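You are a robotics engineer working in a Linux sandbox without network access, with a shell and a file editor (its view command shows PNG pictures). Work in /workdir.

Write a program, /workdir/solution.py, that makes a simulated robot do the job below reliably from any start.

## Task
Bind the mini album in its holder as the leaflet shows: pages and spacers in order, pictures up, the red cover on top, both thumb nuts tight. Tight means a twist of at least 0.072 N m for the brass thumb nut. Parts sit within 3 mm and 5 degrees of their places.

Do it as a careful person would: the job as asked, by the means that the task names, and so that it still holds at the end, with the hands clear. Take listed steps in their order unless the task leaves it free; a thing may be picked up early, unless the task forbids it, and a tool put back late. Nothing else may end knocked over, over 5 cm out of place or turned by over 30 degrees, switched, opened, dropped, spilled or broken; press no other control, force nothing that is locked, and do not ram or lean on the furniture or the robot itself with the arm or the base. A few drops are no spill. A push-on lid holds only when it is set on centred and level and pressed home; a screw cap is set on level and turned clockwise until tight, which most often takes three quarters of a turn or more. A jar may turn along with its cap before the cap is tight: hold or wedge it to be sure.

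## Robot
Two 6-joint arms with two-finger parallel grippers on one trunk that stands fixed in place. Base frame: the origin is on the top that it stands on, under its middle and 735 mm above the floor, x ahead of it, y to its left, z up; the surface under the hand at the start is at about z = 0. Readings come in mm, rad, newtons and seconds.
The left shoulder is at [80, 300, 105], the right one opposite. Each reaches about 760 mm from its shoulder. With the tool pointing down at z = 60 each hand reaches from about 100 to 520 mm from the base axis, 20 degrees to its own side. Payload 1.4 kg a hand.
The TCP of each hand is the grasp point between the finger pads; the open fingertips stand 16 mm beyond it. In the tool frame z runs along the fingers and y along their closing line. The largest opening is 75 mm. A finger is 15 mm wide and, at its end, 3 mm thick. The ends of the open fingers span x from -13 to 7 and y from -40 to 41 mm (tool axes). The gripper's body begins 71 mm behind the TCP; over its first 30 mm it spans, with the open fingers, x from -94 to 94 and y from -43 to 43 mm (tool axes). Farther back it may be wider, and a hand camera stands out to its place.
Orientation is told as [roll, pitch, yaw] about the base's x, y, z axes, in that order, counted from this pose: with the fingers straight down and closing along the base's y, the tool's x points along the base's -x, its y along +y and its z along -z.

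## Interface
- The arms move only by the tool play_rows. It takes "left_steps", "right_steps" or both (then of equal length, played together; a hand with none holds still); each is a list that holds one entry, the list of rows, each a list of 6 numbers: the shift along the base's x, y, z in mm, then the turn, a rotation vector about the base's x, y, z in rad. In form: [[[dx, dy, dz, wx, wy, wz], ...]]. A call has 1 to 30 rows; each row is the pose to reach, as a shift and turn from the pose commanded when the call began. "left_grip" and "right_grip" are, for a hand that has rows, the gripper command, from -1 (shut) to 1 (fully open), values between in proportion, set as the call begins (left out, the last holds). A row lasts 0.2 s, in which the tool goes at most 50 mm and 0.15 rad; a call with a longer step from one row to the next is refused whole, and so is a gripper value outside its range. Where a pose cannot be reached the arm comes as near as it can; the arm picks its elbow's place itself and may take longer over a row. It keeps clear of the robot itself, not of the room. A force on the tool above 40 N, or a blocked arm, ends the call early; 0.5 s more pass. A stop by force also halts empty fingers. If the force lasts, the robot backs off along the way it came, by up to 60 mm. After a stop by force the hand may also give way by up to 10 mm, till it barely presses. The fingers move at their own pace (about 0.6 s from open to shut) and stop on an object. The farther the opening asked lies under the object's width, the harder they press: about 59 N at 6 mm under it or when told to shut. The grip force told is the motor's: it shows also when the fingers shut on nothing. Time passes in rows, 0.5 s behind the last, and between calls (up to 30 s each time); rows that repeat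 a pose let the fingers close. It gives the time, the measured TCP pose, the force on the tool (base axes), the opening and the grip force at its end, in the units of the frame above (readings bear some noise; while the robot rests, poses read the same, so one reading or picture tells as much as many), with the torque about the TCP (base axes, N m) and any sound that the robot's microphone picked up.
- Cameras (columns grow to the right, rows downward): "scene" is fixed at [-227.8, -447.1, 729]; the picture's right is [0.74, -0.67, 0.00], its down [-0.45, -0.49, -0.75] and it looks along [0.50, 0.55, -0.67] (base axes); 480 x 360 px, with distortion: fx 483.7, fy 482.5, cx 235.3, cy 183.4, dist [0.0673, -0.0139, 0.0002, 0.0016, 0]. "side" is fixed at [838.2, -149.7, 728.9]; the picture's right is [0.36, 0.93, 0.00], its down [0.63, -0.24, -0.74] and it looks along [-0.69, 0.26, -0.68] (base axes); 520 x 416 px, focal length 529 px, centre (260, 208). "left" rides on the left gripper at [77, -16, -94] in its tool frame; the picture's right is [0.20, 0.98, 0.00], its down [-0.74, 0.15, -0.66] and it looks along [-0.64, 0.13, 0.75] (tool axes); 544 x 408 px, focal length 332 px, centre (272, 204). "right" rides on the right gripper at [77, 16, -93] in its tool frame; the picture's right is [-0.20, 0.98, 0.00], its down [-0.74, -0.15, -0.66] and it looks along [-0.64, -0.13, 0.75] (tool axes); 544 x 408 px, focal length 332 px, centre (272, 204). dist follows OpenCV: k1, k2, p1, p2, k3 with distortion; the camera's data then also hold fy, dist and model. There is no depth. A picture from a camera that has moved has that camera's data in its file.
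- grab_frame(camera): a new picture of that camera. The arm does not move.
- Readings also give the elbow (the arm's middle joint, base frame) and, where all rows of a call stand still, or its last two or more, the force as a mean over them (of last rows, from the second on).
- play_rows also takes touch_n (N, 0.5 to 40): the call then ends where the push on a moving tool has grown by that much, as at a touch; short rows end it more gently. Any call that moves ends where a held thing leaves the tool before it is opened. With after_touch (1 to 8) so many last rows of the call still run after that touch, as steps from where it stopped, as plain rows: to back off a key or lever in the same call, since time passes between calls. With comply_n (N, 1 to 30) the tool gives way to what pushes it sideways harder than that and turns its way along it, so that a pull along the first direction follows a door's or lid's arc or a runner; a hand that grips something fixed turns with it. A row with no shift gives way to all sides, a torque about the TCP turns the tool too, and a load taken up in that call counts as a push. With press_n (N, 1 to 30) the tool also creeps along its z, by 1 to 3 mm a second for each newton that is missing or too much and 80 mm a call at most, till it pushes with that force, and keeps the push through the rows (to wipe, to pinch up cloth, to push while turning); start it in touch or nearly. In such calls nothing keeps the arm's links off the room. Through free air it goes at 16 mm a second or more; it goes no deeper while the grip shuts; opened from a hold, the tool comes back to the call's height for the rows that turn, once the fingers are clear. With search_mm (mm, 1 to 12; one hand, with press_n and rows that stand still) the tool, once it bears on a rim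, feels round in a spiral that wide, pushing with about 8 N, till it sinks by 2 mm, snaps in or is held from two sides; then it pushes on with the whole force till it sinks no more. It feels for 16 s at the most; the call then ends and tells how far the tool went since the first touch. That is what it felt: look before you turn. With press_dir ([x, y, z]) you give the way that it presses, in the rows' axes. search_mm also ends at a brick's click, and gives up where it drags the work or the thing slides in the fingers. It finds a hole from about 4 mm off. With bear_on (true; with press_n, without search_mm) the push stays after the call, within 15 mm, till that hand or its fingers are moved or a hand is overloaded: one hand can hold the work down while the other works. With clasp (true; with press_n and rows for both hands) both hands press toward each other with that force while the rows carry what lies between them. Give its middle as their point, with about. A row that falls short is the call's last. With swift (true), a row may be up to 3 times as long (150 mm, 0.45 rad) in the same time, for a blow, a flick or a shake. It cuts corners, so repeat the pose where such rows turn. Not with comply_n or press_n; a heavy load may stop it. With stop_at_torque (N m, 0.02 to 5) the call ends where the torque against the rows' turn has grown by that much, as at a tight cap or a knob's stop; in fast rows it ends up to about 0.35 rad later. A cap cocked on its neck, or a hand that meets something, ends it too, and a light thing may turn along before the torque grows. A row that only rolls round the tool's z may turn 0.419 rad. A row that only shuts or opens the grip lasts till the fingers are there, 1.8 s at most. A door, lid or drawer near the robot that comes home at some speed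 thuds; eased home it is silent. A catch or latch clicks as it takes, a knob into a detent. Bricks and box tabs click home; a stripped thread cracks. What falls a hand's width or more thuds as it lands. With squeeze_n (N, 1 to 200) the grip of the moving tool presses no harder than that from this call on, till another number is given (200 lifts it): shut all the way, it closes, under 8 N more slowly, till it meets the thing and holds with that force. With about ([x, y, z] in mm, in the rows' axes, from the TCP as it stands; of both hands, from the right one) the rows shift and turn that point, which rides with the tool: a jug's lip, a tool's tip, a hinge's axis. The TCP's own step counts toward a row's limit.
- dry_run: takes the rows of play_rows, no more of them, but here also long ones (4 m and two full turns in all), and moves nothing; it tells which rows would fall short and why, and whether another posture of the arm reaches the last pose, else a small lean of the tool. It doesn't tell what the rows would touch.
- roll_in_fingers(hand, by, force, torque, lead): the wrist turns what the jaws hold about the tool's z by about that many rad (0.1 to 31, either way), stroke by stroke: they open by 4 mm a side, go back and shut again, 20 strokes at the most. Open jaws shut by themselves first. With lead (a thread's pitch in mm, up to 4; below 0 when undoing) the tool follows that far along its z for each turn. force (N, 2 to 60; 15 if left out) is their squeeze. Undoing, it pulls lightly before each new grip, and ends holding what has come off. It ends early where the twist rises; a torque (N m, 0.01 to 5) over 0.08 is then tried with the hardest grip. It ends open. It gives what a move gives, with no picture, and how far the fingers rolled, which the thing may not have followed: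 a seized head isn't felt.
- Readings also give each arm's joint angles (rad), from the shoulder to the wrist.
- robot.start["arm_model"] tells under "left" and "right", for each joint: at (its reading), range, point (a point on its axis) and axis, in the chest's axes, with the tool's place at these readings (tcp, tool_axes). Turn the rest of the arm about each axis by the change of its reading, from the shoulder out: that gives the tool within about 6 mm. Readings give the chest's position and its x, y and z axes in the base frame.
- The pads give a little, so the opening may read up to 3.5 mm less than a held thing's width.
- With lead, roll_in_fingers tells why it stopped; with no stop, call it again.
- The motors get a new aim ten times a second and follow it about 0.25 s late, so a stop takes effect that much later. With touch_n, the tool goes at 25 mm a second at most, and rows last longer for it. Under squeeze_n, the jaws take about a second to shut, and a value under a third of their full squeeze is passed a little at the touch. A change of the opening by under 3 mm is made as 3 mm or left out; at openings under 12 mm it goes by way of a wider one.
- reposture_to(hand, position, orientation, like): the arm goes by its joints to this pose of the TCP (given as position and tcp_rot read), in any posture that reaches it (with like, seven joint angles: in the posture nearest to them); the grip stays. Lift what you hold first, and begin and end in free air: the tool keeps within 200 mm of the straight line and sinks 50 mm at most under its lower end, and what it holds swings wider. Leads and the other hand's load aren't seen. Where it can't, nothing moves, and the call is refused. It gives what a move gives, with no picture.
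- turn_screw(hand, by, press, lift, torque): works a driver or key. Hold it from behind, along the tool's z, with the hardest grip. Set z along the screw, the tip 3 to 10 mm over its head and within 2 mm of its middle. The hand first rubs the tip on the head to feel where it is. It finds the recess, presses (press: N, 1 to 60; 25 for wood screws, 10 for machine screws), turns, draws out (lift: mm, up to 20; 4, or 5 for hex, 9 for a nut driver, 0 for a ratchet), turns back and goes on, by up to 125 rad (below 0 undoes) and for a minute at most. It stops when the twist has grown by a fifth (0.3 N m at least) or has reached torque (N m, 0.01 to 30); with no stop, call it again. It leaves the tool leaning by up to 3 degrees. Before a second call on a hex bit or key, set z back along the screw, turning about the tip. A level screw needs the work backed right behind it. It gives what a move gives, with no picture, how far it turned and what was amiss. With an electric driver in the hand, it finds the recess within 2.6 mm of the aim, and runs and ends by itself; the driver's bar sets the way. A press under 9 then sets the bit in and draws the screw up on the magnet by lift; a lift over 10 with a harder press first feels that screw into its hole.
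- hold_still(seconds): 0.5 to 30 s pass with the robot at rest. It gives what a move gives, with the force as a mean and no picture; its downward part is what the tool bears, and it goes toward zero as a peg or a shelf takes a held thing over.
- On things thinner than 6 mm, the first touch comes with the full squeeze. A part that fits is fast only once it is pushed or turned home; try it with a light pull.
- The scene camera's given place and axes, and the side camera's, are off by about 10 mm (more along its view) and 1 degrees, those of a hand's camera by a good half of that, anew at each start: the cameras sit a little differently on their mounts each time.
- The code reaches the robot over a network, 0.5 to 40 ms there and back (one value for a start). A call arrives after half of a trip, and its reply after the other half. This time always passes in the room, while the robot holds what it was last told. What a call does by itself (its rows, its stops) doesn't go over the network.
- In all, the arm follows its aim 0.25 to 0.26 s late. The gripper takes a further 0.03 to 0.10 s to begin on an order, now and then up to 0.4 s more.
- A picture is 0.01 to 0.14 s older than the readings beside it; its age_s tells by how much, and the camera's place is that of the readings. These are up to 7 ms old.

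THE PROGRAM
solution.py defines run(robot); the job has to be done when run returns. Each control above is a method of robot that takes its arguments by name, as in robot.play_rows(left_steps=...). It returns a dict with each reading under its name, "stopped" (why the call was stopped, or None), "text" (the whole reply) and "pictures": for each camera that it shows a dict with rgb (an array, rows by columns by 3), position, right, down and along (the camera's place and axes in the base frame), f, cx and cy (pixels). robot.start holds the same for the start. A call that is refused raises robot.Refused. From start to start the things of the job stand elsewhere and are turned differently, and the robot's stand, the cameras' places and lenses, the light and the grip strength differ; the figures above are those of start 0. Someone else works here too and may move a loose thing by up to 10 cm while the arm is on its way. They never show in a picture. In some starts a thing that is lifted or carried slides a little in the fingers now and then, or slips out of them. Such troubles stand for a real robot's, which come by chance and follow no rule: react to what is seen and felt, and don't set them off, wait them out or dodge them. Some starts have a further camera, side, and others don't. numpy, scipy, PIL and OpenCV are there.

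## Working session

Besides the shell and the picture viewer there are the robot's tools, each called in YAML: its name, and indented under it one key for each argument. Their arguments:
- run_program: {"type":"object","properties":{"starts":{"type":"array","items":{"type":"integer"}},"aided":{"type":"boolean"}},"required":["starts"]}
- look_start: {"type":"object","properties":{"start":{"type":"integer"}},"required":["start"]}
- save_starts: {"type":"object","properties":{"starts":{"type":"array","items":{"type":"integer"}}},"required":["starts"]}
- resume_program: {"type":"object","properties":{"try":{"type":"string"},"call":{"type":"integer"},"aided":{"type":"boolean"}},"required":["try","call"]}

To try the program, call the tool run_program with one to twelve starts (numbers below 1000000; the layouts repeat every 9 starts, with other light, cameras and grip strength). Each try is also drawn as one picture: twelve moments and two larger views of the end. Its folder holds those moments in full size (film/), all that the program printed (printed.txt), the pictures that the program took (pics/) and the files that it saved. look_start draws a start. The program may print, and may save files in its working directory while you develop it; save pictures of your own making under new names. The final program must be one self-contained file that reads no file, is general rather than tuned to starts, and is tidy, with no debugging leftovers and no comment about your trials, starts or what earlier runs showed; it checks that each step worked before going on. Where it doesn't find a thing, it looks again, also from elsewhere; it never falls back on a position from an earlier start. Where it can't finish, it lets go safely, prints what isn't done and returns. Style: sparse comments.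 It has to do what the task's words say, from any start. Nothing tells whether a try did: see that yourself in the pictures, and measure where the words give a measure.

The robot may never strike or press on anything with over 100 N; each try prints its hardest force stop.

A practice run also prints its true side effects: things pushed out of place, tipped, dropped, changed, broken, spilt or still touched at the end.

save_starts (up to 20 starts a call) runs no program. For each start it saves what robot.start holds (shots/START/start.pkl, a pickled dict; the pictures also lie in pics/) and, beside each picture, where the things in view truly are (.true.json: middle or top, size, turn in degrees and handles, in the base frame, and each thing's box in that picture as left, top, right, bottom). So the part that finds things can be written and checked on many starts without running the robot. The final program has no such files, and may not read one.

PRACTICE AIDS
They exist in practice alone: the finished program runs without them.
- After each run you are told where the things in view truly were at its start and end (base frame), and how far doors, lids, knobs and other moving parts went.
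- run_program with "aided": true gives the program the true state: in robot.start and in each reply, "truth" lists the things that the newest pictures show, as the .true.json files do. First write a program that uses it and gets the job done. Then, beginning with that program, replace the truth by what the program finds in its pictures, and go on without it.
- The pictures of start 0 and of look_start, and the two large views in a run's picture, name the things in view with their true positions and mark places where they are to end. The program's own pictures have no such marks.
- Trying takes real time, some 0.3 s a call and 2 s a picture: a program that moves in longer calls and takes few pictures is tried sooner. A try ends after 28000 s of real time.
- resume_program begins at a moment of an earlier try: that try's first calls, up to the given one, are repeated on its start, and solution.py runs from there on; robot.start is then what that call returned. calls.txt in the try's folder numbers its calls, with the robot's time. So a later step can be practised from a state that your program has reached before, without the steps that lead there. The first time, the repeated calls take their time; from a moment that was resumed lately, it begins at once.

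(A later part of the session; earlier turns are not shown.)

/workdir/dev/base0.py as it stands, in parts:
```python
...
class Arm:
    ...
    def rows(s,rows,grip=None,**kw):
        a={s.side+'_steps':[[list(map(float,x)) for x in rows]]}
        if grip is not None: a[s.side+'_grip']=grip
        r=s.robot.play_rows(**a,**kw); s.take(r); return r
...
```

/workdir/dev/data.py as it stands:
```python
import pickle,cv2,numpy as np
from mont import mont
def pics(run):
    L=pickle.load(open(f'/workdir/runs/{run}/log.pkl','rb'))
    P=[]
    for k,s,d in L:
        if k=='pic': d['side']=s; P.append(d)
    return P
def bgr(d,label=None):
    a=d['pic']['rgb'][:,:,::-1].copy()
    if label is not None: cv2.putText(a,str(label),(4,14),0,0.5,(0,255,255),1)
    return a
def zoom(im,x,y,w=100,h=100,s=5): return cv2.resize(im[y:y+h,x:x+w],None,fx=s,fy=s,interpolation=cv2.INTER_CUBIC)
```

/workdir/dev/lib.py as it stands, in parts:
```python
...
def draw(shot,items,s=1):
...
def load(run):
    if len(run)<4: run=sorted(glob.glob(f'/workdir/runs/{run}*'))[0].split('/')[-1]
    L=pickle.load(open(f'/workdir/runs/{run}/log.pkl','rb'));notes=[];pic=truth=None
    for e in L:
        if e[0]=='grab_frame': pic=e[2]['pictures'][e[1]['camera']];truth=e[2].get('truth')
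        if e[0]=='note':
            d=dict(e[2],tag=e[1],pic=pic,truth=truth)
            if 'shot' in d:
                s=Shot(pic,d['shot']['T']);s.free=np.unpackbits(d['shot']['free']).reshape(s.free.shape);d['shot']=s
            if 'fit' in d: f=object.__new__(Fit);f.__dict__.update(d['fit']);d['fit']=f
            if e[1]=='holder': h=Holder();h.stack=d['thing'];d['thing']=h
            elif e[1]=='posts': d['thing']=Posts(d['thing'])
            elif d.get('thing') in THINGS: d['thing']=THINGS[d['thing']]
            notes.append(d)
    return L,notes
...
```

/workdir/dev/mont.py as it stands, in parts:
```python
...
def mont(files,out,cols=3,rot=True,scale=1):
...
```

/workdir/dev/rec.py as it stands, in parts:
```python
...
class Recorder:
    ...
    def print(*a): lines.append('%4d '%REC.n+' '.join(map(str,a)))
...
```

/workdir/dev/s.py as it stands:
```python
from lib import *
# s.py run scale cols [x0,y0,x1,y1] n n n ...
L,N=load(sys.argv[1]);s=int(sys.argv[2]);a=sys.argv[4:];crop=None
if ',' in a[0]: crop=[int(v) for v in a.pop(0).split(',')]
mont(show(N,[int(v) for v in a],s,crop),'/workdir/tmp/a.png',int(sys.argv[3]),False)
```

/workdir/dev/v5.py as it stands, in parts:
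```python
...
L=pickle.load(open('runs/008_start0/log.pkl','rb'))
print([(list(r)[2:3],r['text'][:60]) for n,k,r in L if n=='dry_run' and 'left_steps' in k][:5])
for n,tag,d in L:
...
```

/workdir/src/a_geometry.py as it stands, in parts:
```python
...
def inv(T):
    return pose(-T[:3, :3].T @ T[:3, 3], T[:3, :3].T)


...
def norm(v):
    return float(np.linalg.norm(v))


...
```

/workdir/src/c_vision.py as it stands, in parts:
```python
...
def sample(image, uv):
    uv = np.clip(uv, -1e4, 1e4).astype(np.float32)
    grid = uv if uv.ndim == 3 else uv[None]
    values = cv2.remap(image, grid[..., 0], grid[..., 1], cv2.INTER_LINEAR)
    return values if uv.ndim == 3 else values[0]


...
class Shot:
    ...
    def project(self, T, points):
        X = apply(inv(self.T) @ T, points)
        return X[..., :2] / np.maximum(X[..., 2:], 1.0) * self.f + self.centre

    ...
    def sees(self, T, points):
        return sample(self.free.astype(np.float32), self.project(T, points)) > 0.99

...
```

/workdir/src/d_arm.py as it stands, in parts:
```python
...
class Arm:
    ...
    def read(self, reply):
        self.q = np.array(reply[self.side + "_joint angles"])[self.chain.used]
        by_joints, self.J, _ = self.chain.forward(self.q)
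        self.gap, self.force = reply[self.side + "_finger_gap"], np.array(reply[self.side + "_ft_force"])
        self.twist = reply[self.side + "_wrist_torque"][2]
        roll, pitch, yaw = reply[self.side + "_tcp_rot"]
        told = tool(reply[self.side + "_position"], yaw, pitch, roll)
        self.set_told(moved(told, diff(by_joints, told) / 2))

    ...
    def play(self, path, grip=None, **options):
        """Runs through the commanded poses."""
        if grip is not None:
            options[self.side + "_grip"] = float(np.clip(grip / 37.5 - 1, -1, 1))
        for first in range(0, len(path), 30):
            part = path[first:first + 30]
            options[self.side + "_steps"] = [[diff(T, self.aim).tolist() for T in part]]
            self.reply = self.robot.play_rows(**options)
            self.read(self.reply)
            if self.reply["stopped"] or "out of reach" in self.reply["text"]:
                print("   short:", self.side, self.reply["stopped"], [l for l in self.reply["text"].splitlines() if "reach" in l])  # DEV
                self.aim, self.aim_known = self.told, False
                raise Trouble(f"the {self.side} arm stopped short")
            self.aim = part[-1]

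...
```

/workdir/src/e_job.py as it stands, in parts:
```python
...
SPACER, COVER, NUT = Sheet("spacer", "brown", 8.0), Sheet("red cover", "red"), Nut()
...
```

View /workdir/tmp/b.png

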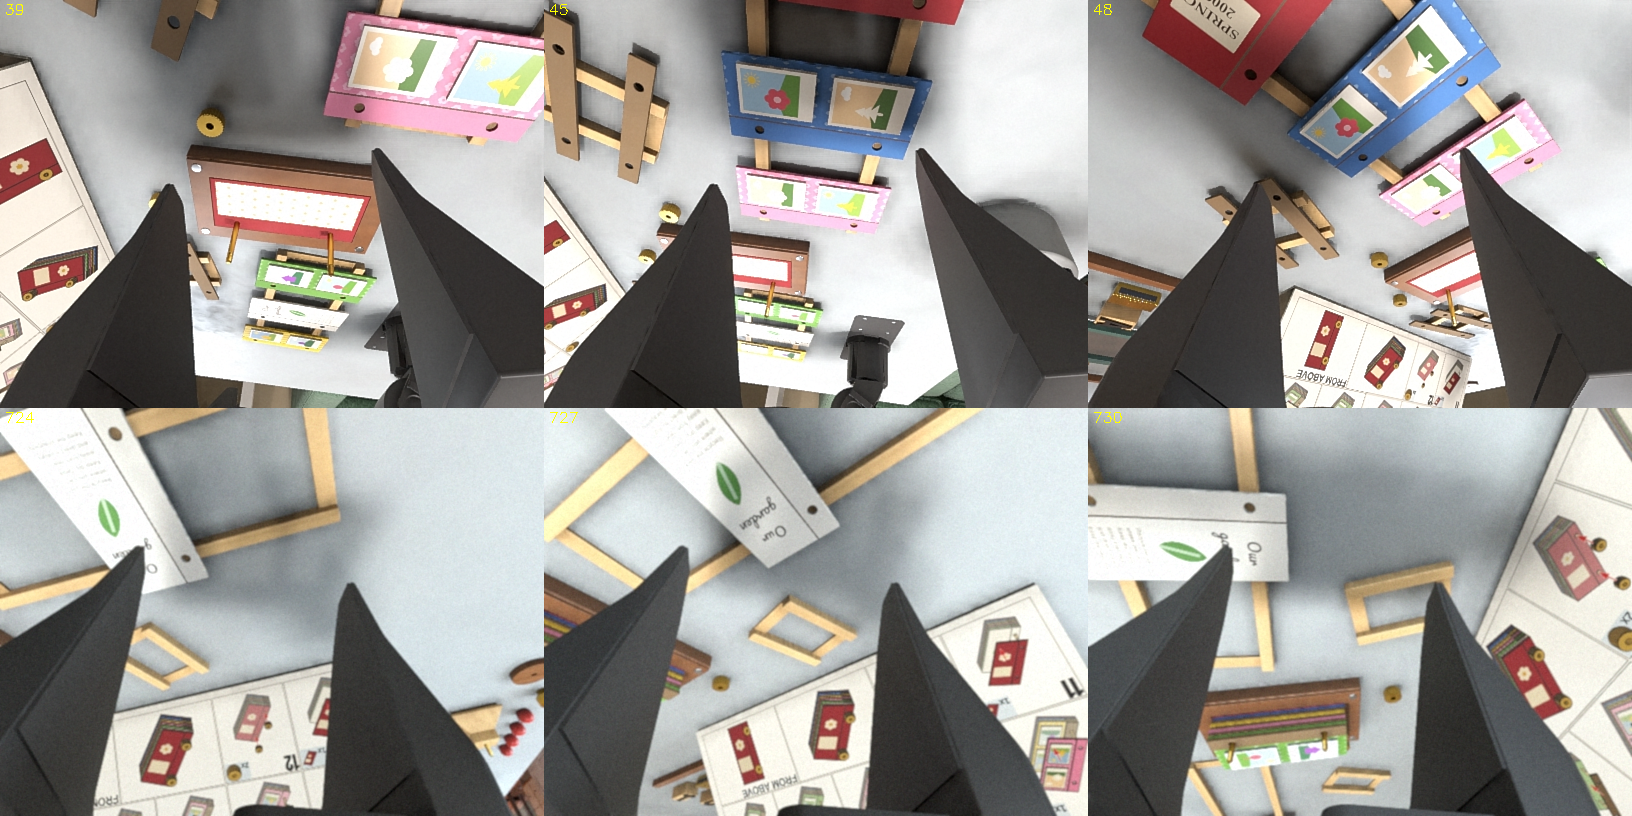

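View /workdir/tmp/a.png

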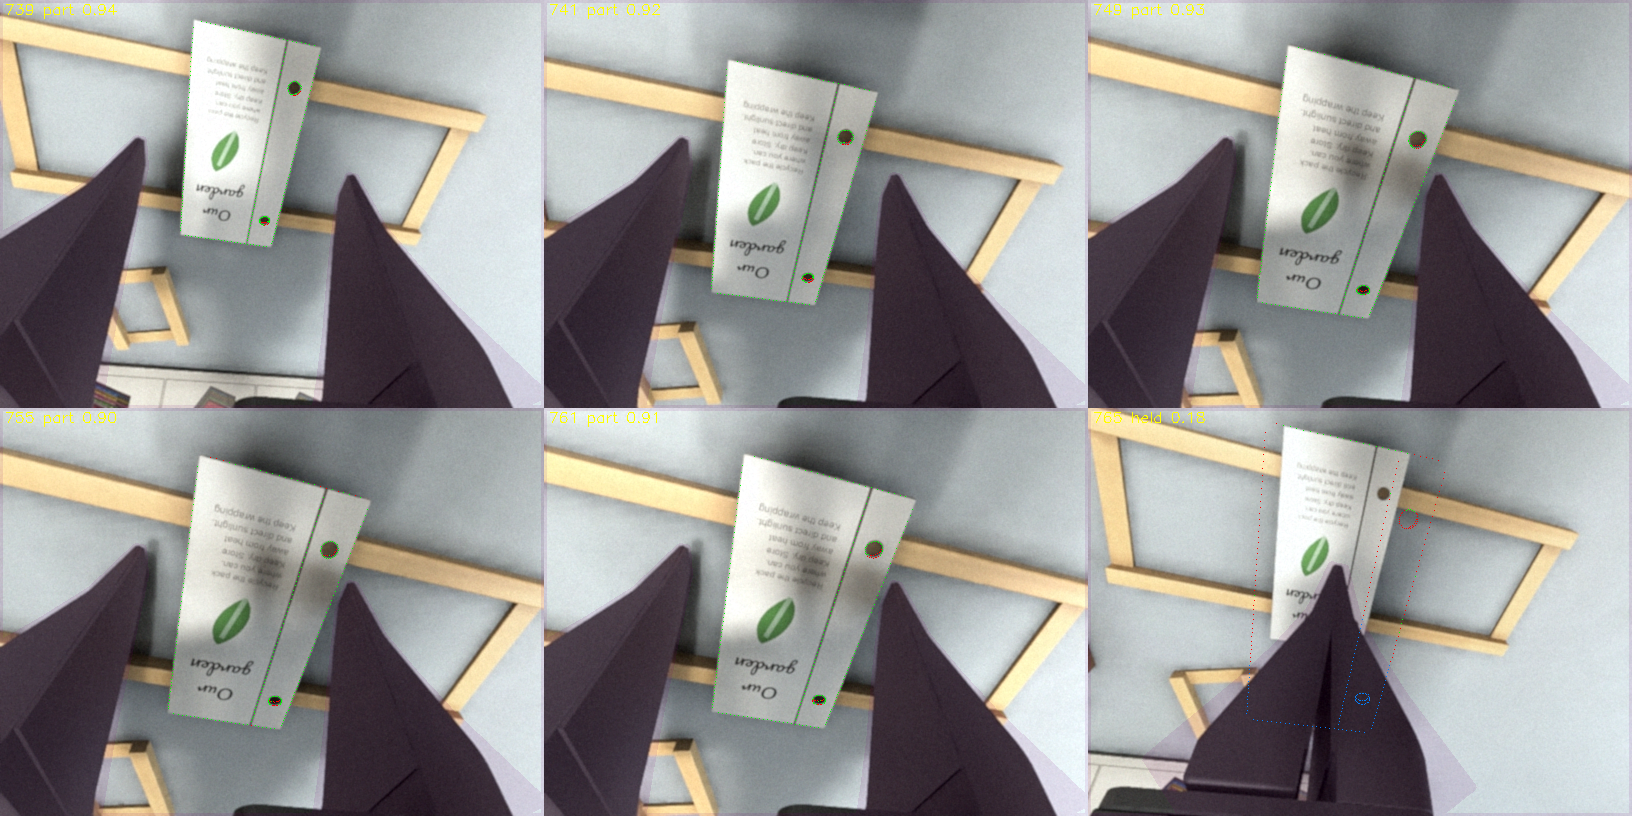

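```bash
cd /workdir/dev && cat > calls.py <<'EOF'
from lib import *
# calls.py RUN a b [text]
L,N=load(sys.argv[1]);a,b=int(sys.argv[2]),int(sys.argv[3]);n=0
for e in L:
    if e[0]=='note':
        if e[1]=='resume': n=e[2]['n']
        continue
    if e[0]!='start': n+=1
    if a<=n<=b:
        r=e[2]
        if not isinstance(r,dict): print(n,e[0],r);continue
        if e[0]=='play_rows':
            s='left' if 'left_steps' in e[1] else 'right';rows=np.array(e[1][s+'_steps'][0])
            print(n,s[0],len(rows),np.round(rows[-1]*[1,1,1,1e3,1e3,1e3],1),'->',r[s+'_position'],r[s+'_ft_force'],r[s+'_finger_gap'],r[s+'_wrist_torque'][2],[q for q in r[s+'_joint angles'] if q],r['stopped'] or '')
        else: print(n,e[0],r['text'][:300].replace('\n',' | ') if e[0]!='grab_frame' else '')
        if len(sys.argv)>4: print(r['text'])
EOF
python3 calls.py 025_start101 731 765 | cut -c1-330; python3 calls.py 025_start101 758 758 1
```

```text
731 dry_run left hand would fall short: row 3 (row 3: the arm would meet the robot's body; short by 57.0 mm and 0.0 rad; no clear posture reaches the last pose from here; it does with the tool turned by [-0.332, 0.401, 0.017] rad about the base axes)
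732 dry_run left hand would fall short: row 3 (row 3: the arm would meet the robot's body; short by 39.0 mm and 0.0 rad; no clear posture reaches the last pose from here; it does with the tool turned by [0.035, 0.262, 0.0] rad about the base axes)
733 dry_run left hand would fall short: row 1, 2, 3 (row 1: the arm would meet the robot's body; short by 6.0 mm and 0.087 rad; no clear posture reaches the last pose from here; it does with the tool turned by [0.052, 0.524, 0.0] rad about the base axes)
734 dry_run left hand would fall short: row 1, 2, 3 (row 1: the arm would meet the robot's body; short by 23.0 mm and 0.314 rad; no clear posture reaches the last pose from here)
735 dry_run left hand would fall short: row 3 (row 3: the arm would meet the robot's body; short by 44.0 mm and 0.0 rad; no clear posture reaches the last pose from here; it does with the tool turned by [0.035, 0.262, 0.0] rad about the base axes)
736 dry_run left hand would fall short: row 3 (row 3: the arm would meet the robot's body; short by 24.0 mm and 0.0 rad; no clear posture reaches the last pose from here; it does with the tool turned by [-0.157, 0.209, 0.017] rad about the base axes)
737 dry_run every row is in reach
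738 l 22 [-113.3  -21.   -16.2  243.1  233.4 1696.2] -> [194.4, 297.3, 93.6] [0.0, -0.3, 0.2] 74.7 -0.08 [0.047, -0.059, 2.108, 1.401, 1.578, -0.054] 
739 grab_frame 
740 l 5 [ -1.9  -1.4 -44.2  30.8 -18.8  -9.9] -> [185.9, 295.4, 58.1] [7.8, 0.4, 8.6] 74.7 0.06 [0.061, -0.028, 2.236, 1.262, 1.581, -0.03] 
741 grab_frame 
742 l 2 [ 2.  -1.  -1.6  1.9 -7.6 -6.4] -> [189.5, 292.6, 52.3] [1.3, 0.8, 3.9] 74.7 0.03 [0.075, -0.021, 2.246, 1.229, 1.583, -0.01] 
743 l 6 [ -0.5   3.6 -15.8  -8.5   0.1 -10.8] -> [189.8, 290.5, 43.9] [9.5, -4.2, 9.8] 74.7 0.33 [0.068, 0.01, 2.258, 1.199, 1.569, 0.003] 
744 l 2 [  1.6  -0.8   2.3   4.7 -24.6 -16.2] -> [191.3, 289.8, 40.1] [10.5, -1.6, 7.7] 74.7 0.31 [0.072, 0.007, 2.271, 1.175, 1.569, 0.007] 
745 l 2 [ 0.1 -0.2  0.2  0.4 -5.5 -2.1] -> [191.8, 289.4, 40.5] [10.5, -2.7, 6.4] 74.7 0.32 [0.073, -0.002, 2.274, 1.171, 1.569, 0.009] 
746 l 2 [-1.8  0.9 -3.3  3.  26.3  5.9] -> [191.6, 289.6, 40.1] [8.3, -3.1, 7.7] 74.7 0.36 [0.072, 0.003, 2.272, 1.173, 1.569, 0.012] 
747 l 2 [ 0.5 -0.5  0.9 -0.3 -7.  -3.7] -> [191.4, 289.3, 39.6] [7.9, -2.0, 7.2] 74.7 0.31 [0.073, 0.003, 2.276, 1.169, 1.569, 0.012] 
748 l 2 [  1.    0.5   1.6  -1.6 -14.4   4.1] -> [191.8, 289.3, 40.0] [10.3, -3.3, 6.8] 74.7 0.38 [0.073, -0.005, 2.278, 1.166, 1.569, 0.012] 
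749 grab_frame 
750 l 2 [-0.8  1.  -3.7  2.7 16.3 -3.9] -> [191.5, 289.6, 39.9] [8.8, -3.7, 9.2] 74.7 0.37 [0.072, 0.002, 2.274, 1.169, 1.569, 0.014] 
751 l 2 [ 0.5 -0.6  1.  -0.5 -7.1 -4.1] -> [191.4, 289.3, 39.7] [9.1, -3.7, 8.6] 74.7 0.42 [0.073, 0.002, 2.276, 1.169, 1.569, 0.012] 
752 l 2 [ 0.2  0.4  0.3 -0.6 -2.1  3. ] -> [191.5, 289.6, 39.6] [9.6, -3.2, 9.4] 74.7 0.39 [0.072, 0.002, 2.276, 1.168, 1.569, 0.014] 
753 l 2 [ 0.  -0.4  0.1  0.2 -0.9 -3.1] -> [191.4, 289.4, 39.6] [9.2, -4.2, 7.2] 74.7 0.36 [0.072, 0.002, 2.276, 1.168, 1.569, 0.014] 
754 l 2 [ 0.1  0.5  0.  -0.2 -0.4  3.9] -> [191.4, 289.4, 39.6] [9.2, -4.3, 8.2] 74.7 0.38 [0.072, 0.002, 2.276, 1.168, 1.569, 0.014] 
755 grab_frame 
756 l 2 [  0.5   0.2   1.7  -1.2 -12.5   2.2] -> [191.8, 289.5, 39.8] [10.4, -3.7, 7.2] 74.7 0.37 [0.07, -0.003, 2.278, 1.166, 1.569, 0.014] 
757 l 2 [-1.5  0.2 -2.5  2.4 21.3  1.6] -> [191.8, 289.3, 39.7] [7.1, -3.6, 8.1] 74.7 0.32 [0.073, -0.003, 2.278, 1.166, 1.569, 0.016] 
758 l 2 [ 0.6  0.6  0.9 -0.5 -8.1  4.3] -> [191.8, 289.5, 39.6] [7.5, -3.9, 8.5] 74.7 0.36 [0.07, -0.003, 2.278, 1.166, 1.569, 0.016] 
759 l 2 [ 0.1 -0.5  0.3 -0.3 -2.3 -2.9] -> [191.7, 289.4, 39.5] [8.4, -4.6, 7.5] 74.7 0.39 [0.072, -0.003, 2.278, 1.164, 1.569, 0.016] 
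760 l 2 [ 0.  -0.2  0.   0.1 -0.8 -2. ] -> [191.7, 289.4, 39.5] [8.5, -4.1, 8.2] 74.7 0.34 [0.072, -0.003, 2.278, 1.164, 1.569, 0.016] 
761 grab_frame 
762 l 5 [0. 0. 0. 0. 0. 0.] -> [191.7, 289.7, 39.6] [7.1, -2.8, 8.8] 0.0 0.32 [0.072, -0.005, 2.279, 1.164, 1.573, 0.019] 
763 l 4 [  6.2  -6.   25.4  -8.9 -16.3  55.5] -> [192.7, 290.1, 51.8] [0.1, 0.7, -1.9] 0.0 0.02 [0.073, -0.024, 2.244, 1.218, 1.574, 0.021] 
764 l 5 [-0.2  0.8 43.4  1.9  0.5  4.2] -> [193.7, 291.0, 95.0] [-0.3, 0.3, -1.5] 0.0 0.04 [0.07, -0.079, 2.112, 1.4, 1.576, 0.016] 
765 grab_frame 
758 l 2 [ 0.6  0.6  0.9 -0.5 -8.1  4.3] -> [191.8, 289.5, 39.6] [7.5, -3.9, 8.5] 74.7 0.36 [0.07, -0.003, 2.278, 1.166, 1.569, 0.016] 
time_s: 871.1
left_position: [191.8, 289.5, 39.6]
left_tcp_rot: [0.004, 0.298, -0.054]
left_ft_force: [7.5, -3.9, 8.5]
left_wrist_torque: [0.46, 1.58, 0.36]
left_finger_gap: 74.7
left_gripper_force: 0.1
left_joint angles: [0.07, -0.003, 0.0, 2.278, 1.166, 1.569, 0.016]
left_elbow: [79.1, 299.2, 368.9]
right_position: [291.9, -316.1, 119.2]
right_tcp_rot: [0.033, -0.133, 0.047]
right_ft_force: [0.3, -0.5, 0.5]
right_wrist_torque: [-0.03, -0.01, 0.01]
right_finger_gap: 26.1
right_gripper_force: 0.1
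right_joint angles: [-0.08, -0.103, 0.0, 1.932, 1.185, 1.522, -0.126]
right_elbow: [53.1, -299.0, 367.9]
left joints allow a turn about the tool's z of: [1.92, -2.094]
chest position: [0.0, -0.0, 105.1]
chest axes: [[1.0, 0.0, 0.0], [0.0, 1.0, 0.0], [0.0, 0.0, 1.0]]
```

```bash
cd /workdir/dev && python3 s.py 025_start101 2 2 70,0,480,260 222 236 243 270 && python3 - <<'EOF'
from lib import *
import collections
S=collections.defaultdict(list)
for r in sorted(glob.glob('/workdir/runs/02[2-5]_*')):
    try: L,N=load(r.split('/')[-1])
    except Exception as e: print(r,e); continue
    for d in N:
        if d['tag'] in('part','seated') and d['thing'].is_page and d['fit'].support>0.75:
            sh=d['shot'];T=d['fit'].T;th=d['thing'];seen=sh.sees(T,th.patch)
            if seen.sum()<4: continue
            rgb=np.median(sample(sh.image,sh.project(T,th.patch))[seen]*sh.balance,0)
            S[th.name].append(cv2.cvtColor(rgb.reshape(1,1,3).astype(np.float32),cv2.COLOR_RGB2HSV)[0,0])
for k,v in S.items(): v=np.array(v);print(k,len(v),np.percentile(v,[0,5,50,95,100],axis=0).T.round(2).tolist())
EOF
```

```text
blue page 32 [[204.25, 209.89, 216.93, 217.95, 221.83], [0.44, 0.45, 0.57, 0.58, 0.59], [47.97, 71.72, 131.41, 175.61, 207.19]]
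yellow page 26 [[43.89, 43.96, 45.06, 46.34, 46.52], [0.68, 0.71, 0.74, 0.82, 0.83], [71.54, 75.1, 118.18, 209.08, 215.88]]
pink page 25 [[11.55, 336.4, 339.43, 343.21, 358.48], [0.36, 0.38, 0.41, 0.45, 0.47], [62.86, 66.77, 138.47, 196.85, 200.58]]
green page 25 [[80.78, 83.13, 95.0, 97.69, 99.1], [0.47, 0.48, 0.5, 0.6, 0.65], [30.49, 38.49, 76.29, 141.57, 166.42]]
title page 30 [[3.23, 16.61, 28.41, 199.87, 358.77], [0.01, 0.02, 0.05, 0.1, 0.11], [84.31, 97.15, 148.37, 242.79, 256.86]]
red cover 21 [[356.47, 356.58, 357.82, 359.69, 359.8], [0.59, 0.6, 0.62, 0.67, 0.67], [72.87, 72.88, 113.16, 173.12, 176.48]]
```

View /workdir/tmp/a.png

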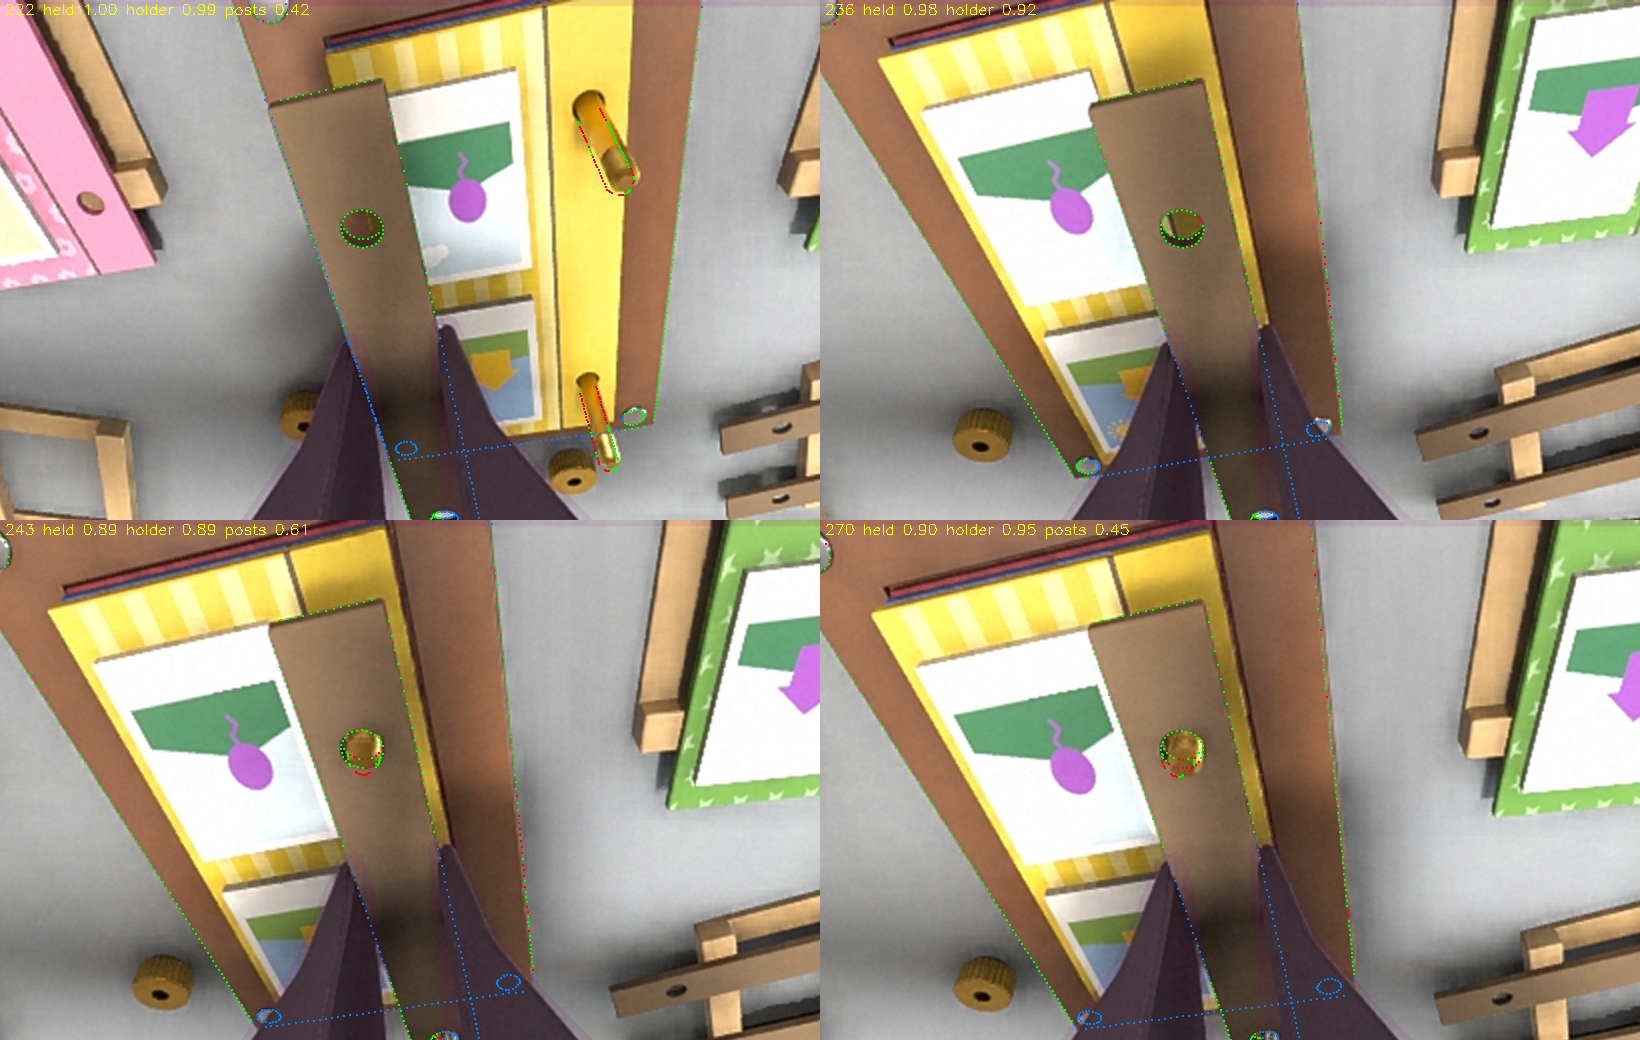

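```bash
cd /workdir/dev && cat > bias.py <<'EOF'
from lib import *
# per threading episode: mean (estimate - truth) of the held part relative to the holder
KEY={'spacer':'spacer','blue page':'blue','yellow page':'yellow','pink page':'pink','green page':'green','title page':'title','red cover':'front cover'}
def episodes(r):
    L,N=load(r);H={d['n']:d for d in N if d['tag']=='holder'};eps=[];last=None
    hx=None
    for e in L:
        if e[0]!='note' and isinstance(e[2],dict):
            for t in e[2].get('truth') or []:
                if 'back cover' in t['name'] and hx is None: hx=242 if t['centre'][0]<270 else 292
    for d in N:
        if d['tag']=='part': last=None
        if d['tag']=='held' and d['n'] in H and d['thing'] is not NUT:
            h=H[d['n']]
            rel=inv(inv(h['shot'].T)@h['fit'].T)@inv(d['shot'].T)@d['fit'].T
            c=rel[:3,3]+(hx,85,17)
            T=[t for t in d['truth'] if KEY[d['thing'].name] in t['name']]
            if not T: continue
            t=min(T,key=lambda t:norm(np.array(t['centre'])-c+(0,0,1.5)))
            if last is None: last=[];eps.append(last)
            last.append(dict(n=d['n'],held=d,holder=h,rel=rel,true=np.array(t['centre'])-(hx,85,17),t=t))
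    return eps
if __name__=='__main__':
  for r in sys.argv[1:]:
    print('==',r)
    for ep in episodes(r):
        th=ep[0]['held']['thing'];out=''
        for lo,hi in((43,54),(30,39)):
            E=[e['rel'][:3,3]-(0,0,1.5)-e['true'] for e in ep if lo<e['rel'][2,3]<hi]
            if E: out+=' | %2d %s'%(len(E),np.round(np.mean(E,0),1))
        hand=inv(ep[-1]['held']['fit'].T)@ep[-1]['held']['shot'].T
        print(ep[0]['n'],th.name[:6],ep[0]['held']['arm'][0],'cam',np.round(hand[:3,3]),out)
EOF
python3 bias.py 025_start101 025_start102 022_start13 022_start14 022_start16 022_start17 022_start10 022_start15 | grep -v '^[0-9]* [bypgtr]'; python3 bias.py 025_start101 025_start102 | grep  '^[0-9]* [bypgtr]'
```

```text
== 025_start101
152 spacer r cam [-93.  16.  88.]  |  2 [-1.1  0.1  0. ] |  3 [-0.6 -0.1  0. ]
222 spacer r cam [-92.  17.  89.]  |  3 [-1.1  0.2  0.3] | 39 [-0.6  0.8  0.6]
401 spacer r cam [-93.  16.  87.]  |  1 [-1.5  0.4  0.1] |  5 [-0.9  0.3  0.9]
482 spacer l cam [-91.  -5.  88.]  |  2 [-0.5  0.2  1.1] | 23 [-1.  -0.1  0.7]
687 spacer l cam [-92.  -6.  89.]  |  2 [-0.4  0.   0.5] |  4 [-0.3  0.1  0.8]
== 025_start102
152 spacer l cam [-92. -12. 102.]  |  4 [-0.  -0.2 -0.4] |  4 [-0.3 -0.1 -0.1]
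237 spacer l cam [-116.  -14.   79.]  |  3 [ 0.4 -0.2 -0.2] |  3 [-0.1 -0.1 -0.1]
309 spacer l cam [-107.  -13.   87.]  |  1 [0.3 0.4 0.2] | 20 [-1.2 -0.   0.6]
472 spacer l cam [-91. -12. 102.]  |  2 [ 0.2 -0.1  0.7] | 14 [-0.7 -0.1  0.3]
== 022_start13
114 spacer r cam [-109.   12.   87.]  |  2 [-0.9  0.4  0.4] |  6 [-0.8  0.2  0.2]
234 spacer r cam [-109.   13.   88.]  |  4 [-1.1  0.5  0.1] | 25 [-0.8  0.3  0.4]
406 spacer l cam [-83. -13.  86.]  |  2 [ 1.3  0.5 -0.3] |  4 [ 0.1 -0.2 -0. ]
488 spacer l cam [-82. -12.  86.]  |  3 [0.6 0.5 0. ] |  4 [-0.3 -0.1 -0.7]
== 022_start14
157 spacer r cam [-93.  24.  96.]  |  7 [-0.2 -0.1 -0.2] |  8 [ 0.1 -0.2 -0.2]
314 spacer l cam [-96. -19.  90.]  |  5 [ 1.2  0.5 -0.4] |  3 [ 0.5  0.4 -0.7]
398 spacer l cam [-94. -19.  90.]  |  5 [ 1.4  0.3 -0.9] |  3 [ 0.2  0.4 -1.2]
490 spacer r cam [-92.  23.  94.]  |  2 [-0.8  0.5 -0.5] |  9 [-0.2 -0.2 -0.4]
== 022_start16
119 spacer l cam [-100.  -16.   94.]  |  4 [ 0.3  0.1 -1. ] |  6 [-0.1 -0.  -0.6]
213 spacer r cam [-107.   17.   89.]  |  1 [-1.2  0.  -0.1] | 11 [-0.9 -0.   0.6]
313 spacer l cam [-99. -16.  94.]  |  6 [ 0.2  0.2 -0.7] |  3 [ 0.6  0.2 -0.4]
408 spacer r cam [-107.   18.   86.]  |  7 [-0.8  0.   0.7] |  4 [-1.2  0.1  0.5]
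== 022_start17
116 spacer l cam [-100.  -18.  100.]  |  3 [ 0.3 -0.5  1. ] |  3 [-0.1 -0.6  1.1]
216 spacer r cam [-99.  17.  79.]  |  2 [-0.1 -0.5 -0.2] | 23 [-1.2  0.7  1.1]
411 spacer r cam [-99.  16.  78.]  |  2 [-0.8  0.1  1. ] |  3 [-1.1  0.9  2.7]
505 spacer l cam [-100.  -18.  101.]  |  2 [0.8 0.2 1.7] | 12 [-0.1 -0.3  1.3]
== 022_start10
184 spacer r cam [-99.  18.  88.]  |  2 [ 1.2  0.2 -0.3] |  5 [ 0.   0.3 -0.6]
== 022_start15
105 blue p r cam [-99.  16.  96.]  |  4 [ 0.1 -0.  -2.2] |  2 [-0.2  0.2 -1.3]
186 yellow l cam [-98.  -5.  96.]  |  2 [ 0.2  0.  -1.5] |  2 [-0.4  0.3 -1.4]
438 pink p l cam [-106.   -6.   89.]  |  2 [ 0.  -0.4 -1.8] |  3 [-0.3 -0.1 -1.2]
641 green  l cam [-100.   -4.   94.]  |  3 [-0.1  0.1 -1.4] |  4 [-0.7 -0.2 -1.9]
791 title  l cam [-80.  -5. 109.]  |  2 [-0.6  0.3  0.4] |  2 [-0.1  0.1  0.5]
828 red co r cam [-100.   15.   97.]  |  5 [ 0.3 -0.  -0.5] |  3 [0.  0.1 0.1]
118 blue p l cam [-109.  -13.  102.]  |  2 [ 0.3  0.8 -1.9] |  1 [-0.7 -0.5 -1.8]
198 yellow l cam [-98. -13. 109.]  |  2 [-0.2 -0.1 -1.3] |  3 [-0.2 -0.1 -1. ]
275 pink p l cam [-108.  -11.  101.]  |  2 [-0.6  0.4 -1.7] |  2 [-0.7  0.  -0.7]
439 green  l cam [-80. -12. 119.]  |  3 [ 0.1  0.4 -1.6] |  3 [-0.1  0.3 -1.1]
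566 title  l cam [-66. -12. 118.]  |  4 [-0.1  0.1  0.7] |  5 [-0.4 -0.   0.5]
617 red co r cam [-107.   15.   84.]  |  5 [ 0.8  0.1 -0.1] |  4 [-0.4  0.3  0.1]
```

```bash
cd /workdir/dev && cat > b2.py <<'EOF'
from bias import *
rows=[]
for r in '025_start101 025_start102 022_start13 022_start14 022_start16 022_start17 022_start10'.split():
    for ep in episodes(r):
        th=ep[0]['held']['thing']
        e=ep[0];h=e['holder']
        z0=1.5 if th.name in('spacer','title page','red cover') else 0
        E=lambda e:e['rel'][:3,3]-(0,0,z0)-e['true']
        near=lambda e:e['holder']['fit'].good[e['holder']['fit'].curve==2].sum()
        late=[x for x in ep if 30<x['rel'][2,3]<39][:4];mid=[x for x in ep[1:] if x['rel'][2,3]>43]
        if not late or not mid: continue
        # drift of the part in the camera frame between the first look and the late ones
        c=lambda e:inv(e['held']['shot'].T)@e['held']['fit'].T
        dr=np.mean([(inv(c(e))@c(x))[:3,3] for x in late],0)
        rows.append((th.name=='spacer',e['held']['arm']=='left',*E(e),*np.mean([E(x) for x in mid],0),*np.mean([E(x) for x in late],0),*dr,near(e),near(mid[0]),near(late[0])))
rows=np.array(rows,float)
for sp in(1,0):
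    for l in(1,0):
        R=rows[(rows[:,0]==sp)&(rows[:,1]==l)]
        print('spacer' if sp else 'page','left' if l else 'right',len(R));print('  mean',R[:,2:].mean(0));print('  std ',R[:,2:].std(0))
EOF
python3 b2.py
```

```text
spacer left 14
  mean [-0.15  0.01 -0.04  0.48  0.16  0.11 -0.19 -0.03  0.07 -0.    0.    0.05  3.64  0.    0.  ]
  std  [0.58 0.35 0.75 0.59 0.31 0.78 0.5  0.27 0.77 0.15 0.04 0.1  4.89 0.   0.  ]
spacer right 12
  mean [-0.48  0.33 -0.05 -0.69  0.14  0.12 -0.67  0.17  0.34  0.03 -0.01 -0.03  0.    0.    0.  ]
  std  [0.75 0.3  0.43 0.67 0.28 0.43 0.4  0.31 0.9  0.17 0.06 0.11 0.   0.   0.  ]
page left 22
  mean [-0.2   0.17  0.02 -0.14  0.18  0.22 -0.36 -0.02  0.21 -0.04  0.    0.14 35.    8.86 13.41]
  std  [ 0.77  0.61  0.54  0.61  0.26  0.29  0.49  0.2   0.34  0.13  0.06  0.18 12.91 11.35 12.98]
page right 15
  mean [ 0.22  0.16 -0.4   0.08  0.09 -0.31 -0.03  0.15 -0.02 -0.01  0.    0.04  6.07  3.8  11.8 ]
  std  [0.69 0.4  0.38 0.36 0.22 0.32 0.22 0.15 0.21 0.09 0.01 0.07 5.93 3.97 6.83]
```

```bash
cd /workdir/dev && cat > posts.py <<'EOF'
from bias import *
ims=[]
for r in sys.argv[1:]:
    L,N=load(r);P={d['n']:d for d in N if d['tag']=='posts'}
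    for ep in episodes(r):
        if ep[0]['held']['thing'].name!='spacer': continue
        late=[x for x in ep if 35<x['rel'][2,3]<38.5 and x['n'] in P]
        for e in [ep[0]]+late[:1]:
            d=P.get(e['n'])
            if d is None: continue
            sh=d['shot'];u,v=sh.project(d['fit'].T,[[-40,21,36 if e is ep[0] else 38]])[0].astype(int)
            w=33;s=4
            im=draw(sh,[],s);im=cv2.copyMakeBorder(im,w*s,w*s,w*s,w*s,0)[v*s:(v+2*w)*s,u*s:(u+2*w)*s].copy()
            cv2.putText(im,'%s %d %.2f'%(r[-3:],e['n'],d['fit'].support),(4,14),0,0.5,(0,255,255),1);ims.append(im)
mont(ims[:24],'/workdir/tmp/a.png',6,False)
EOF
python3 posts.py 025_start101 025_start102 022_start13
```

```text
(no output)
```

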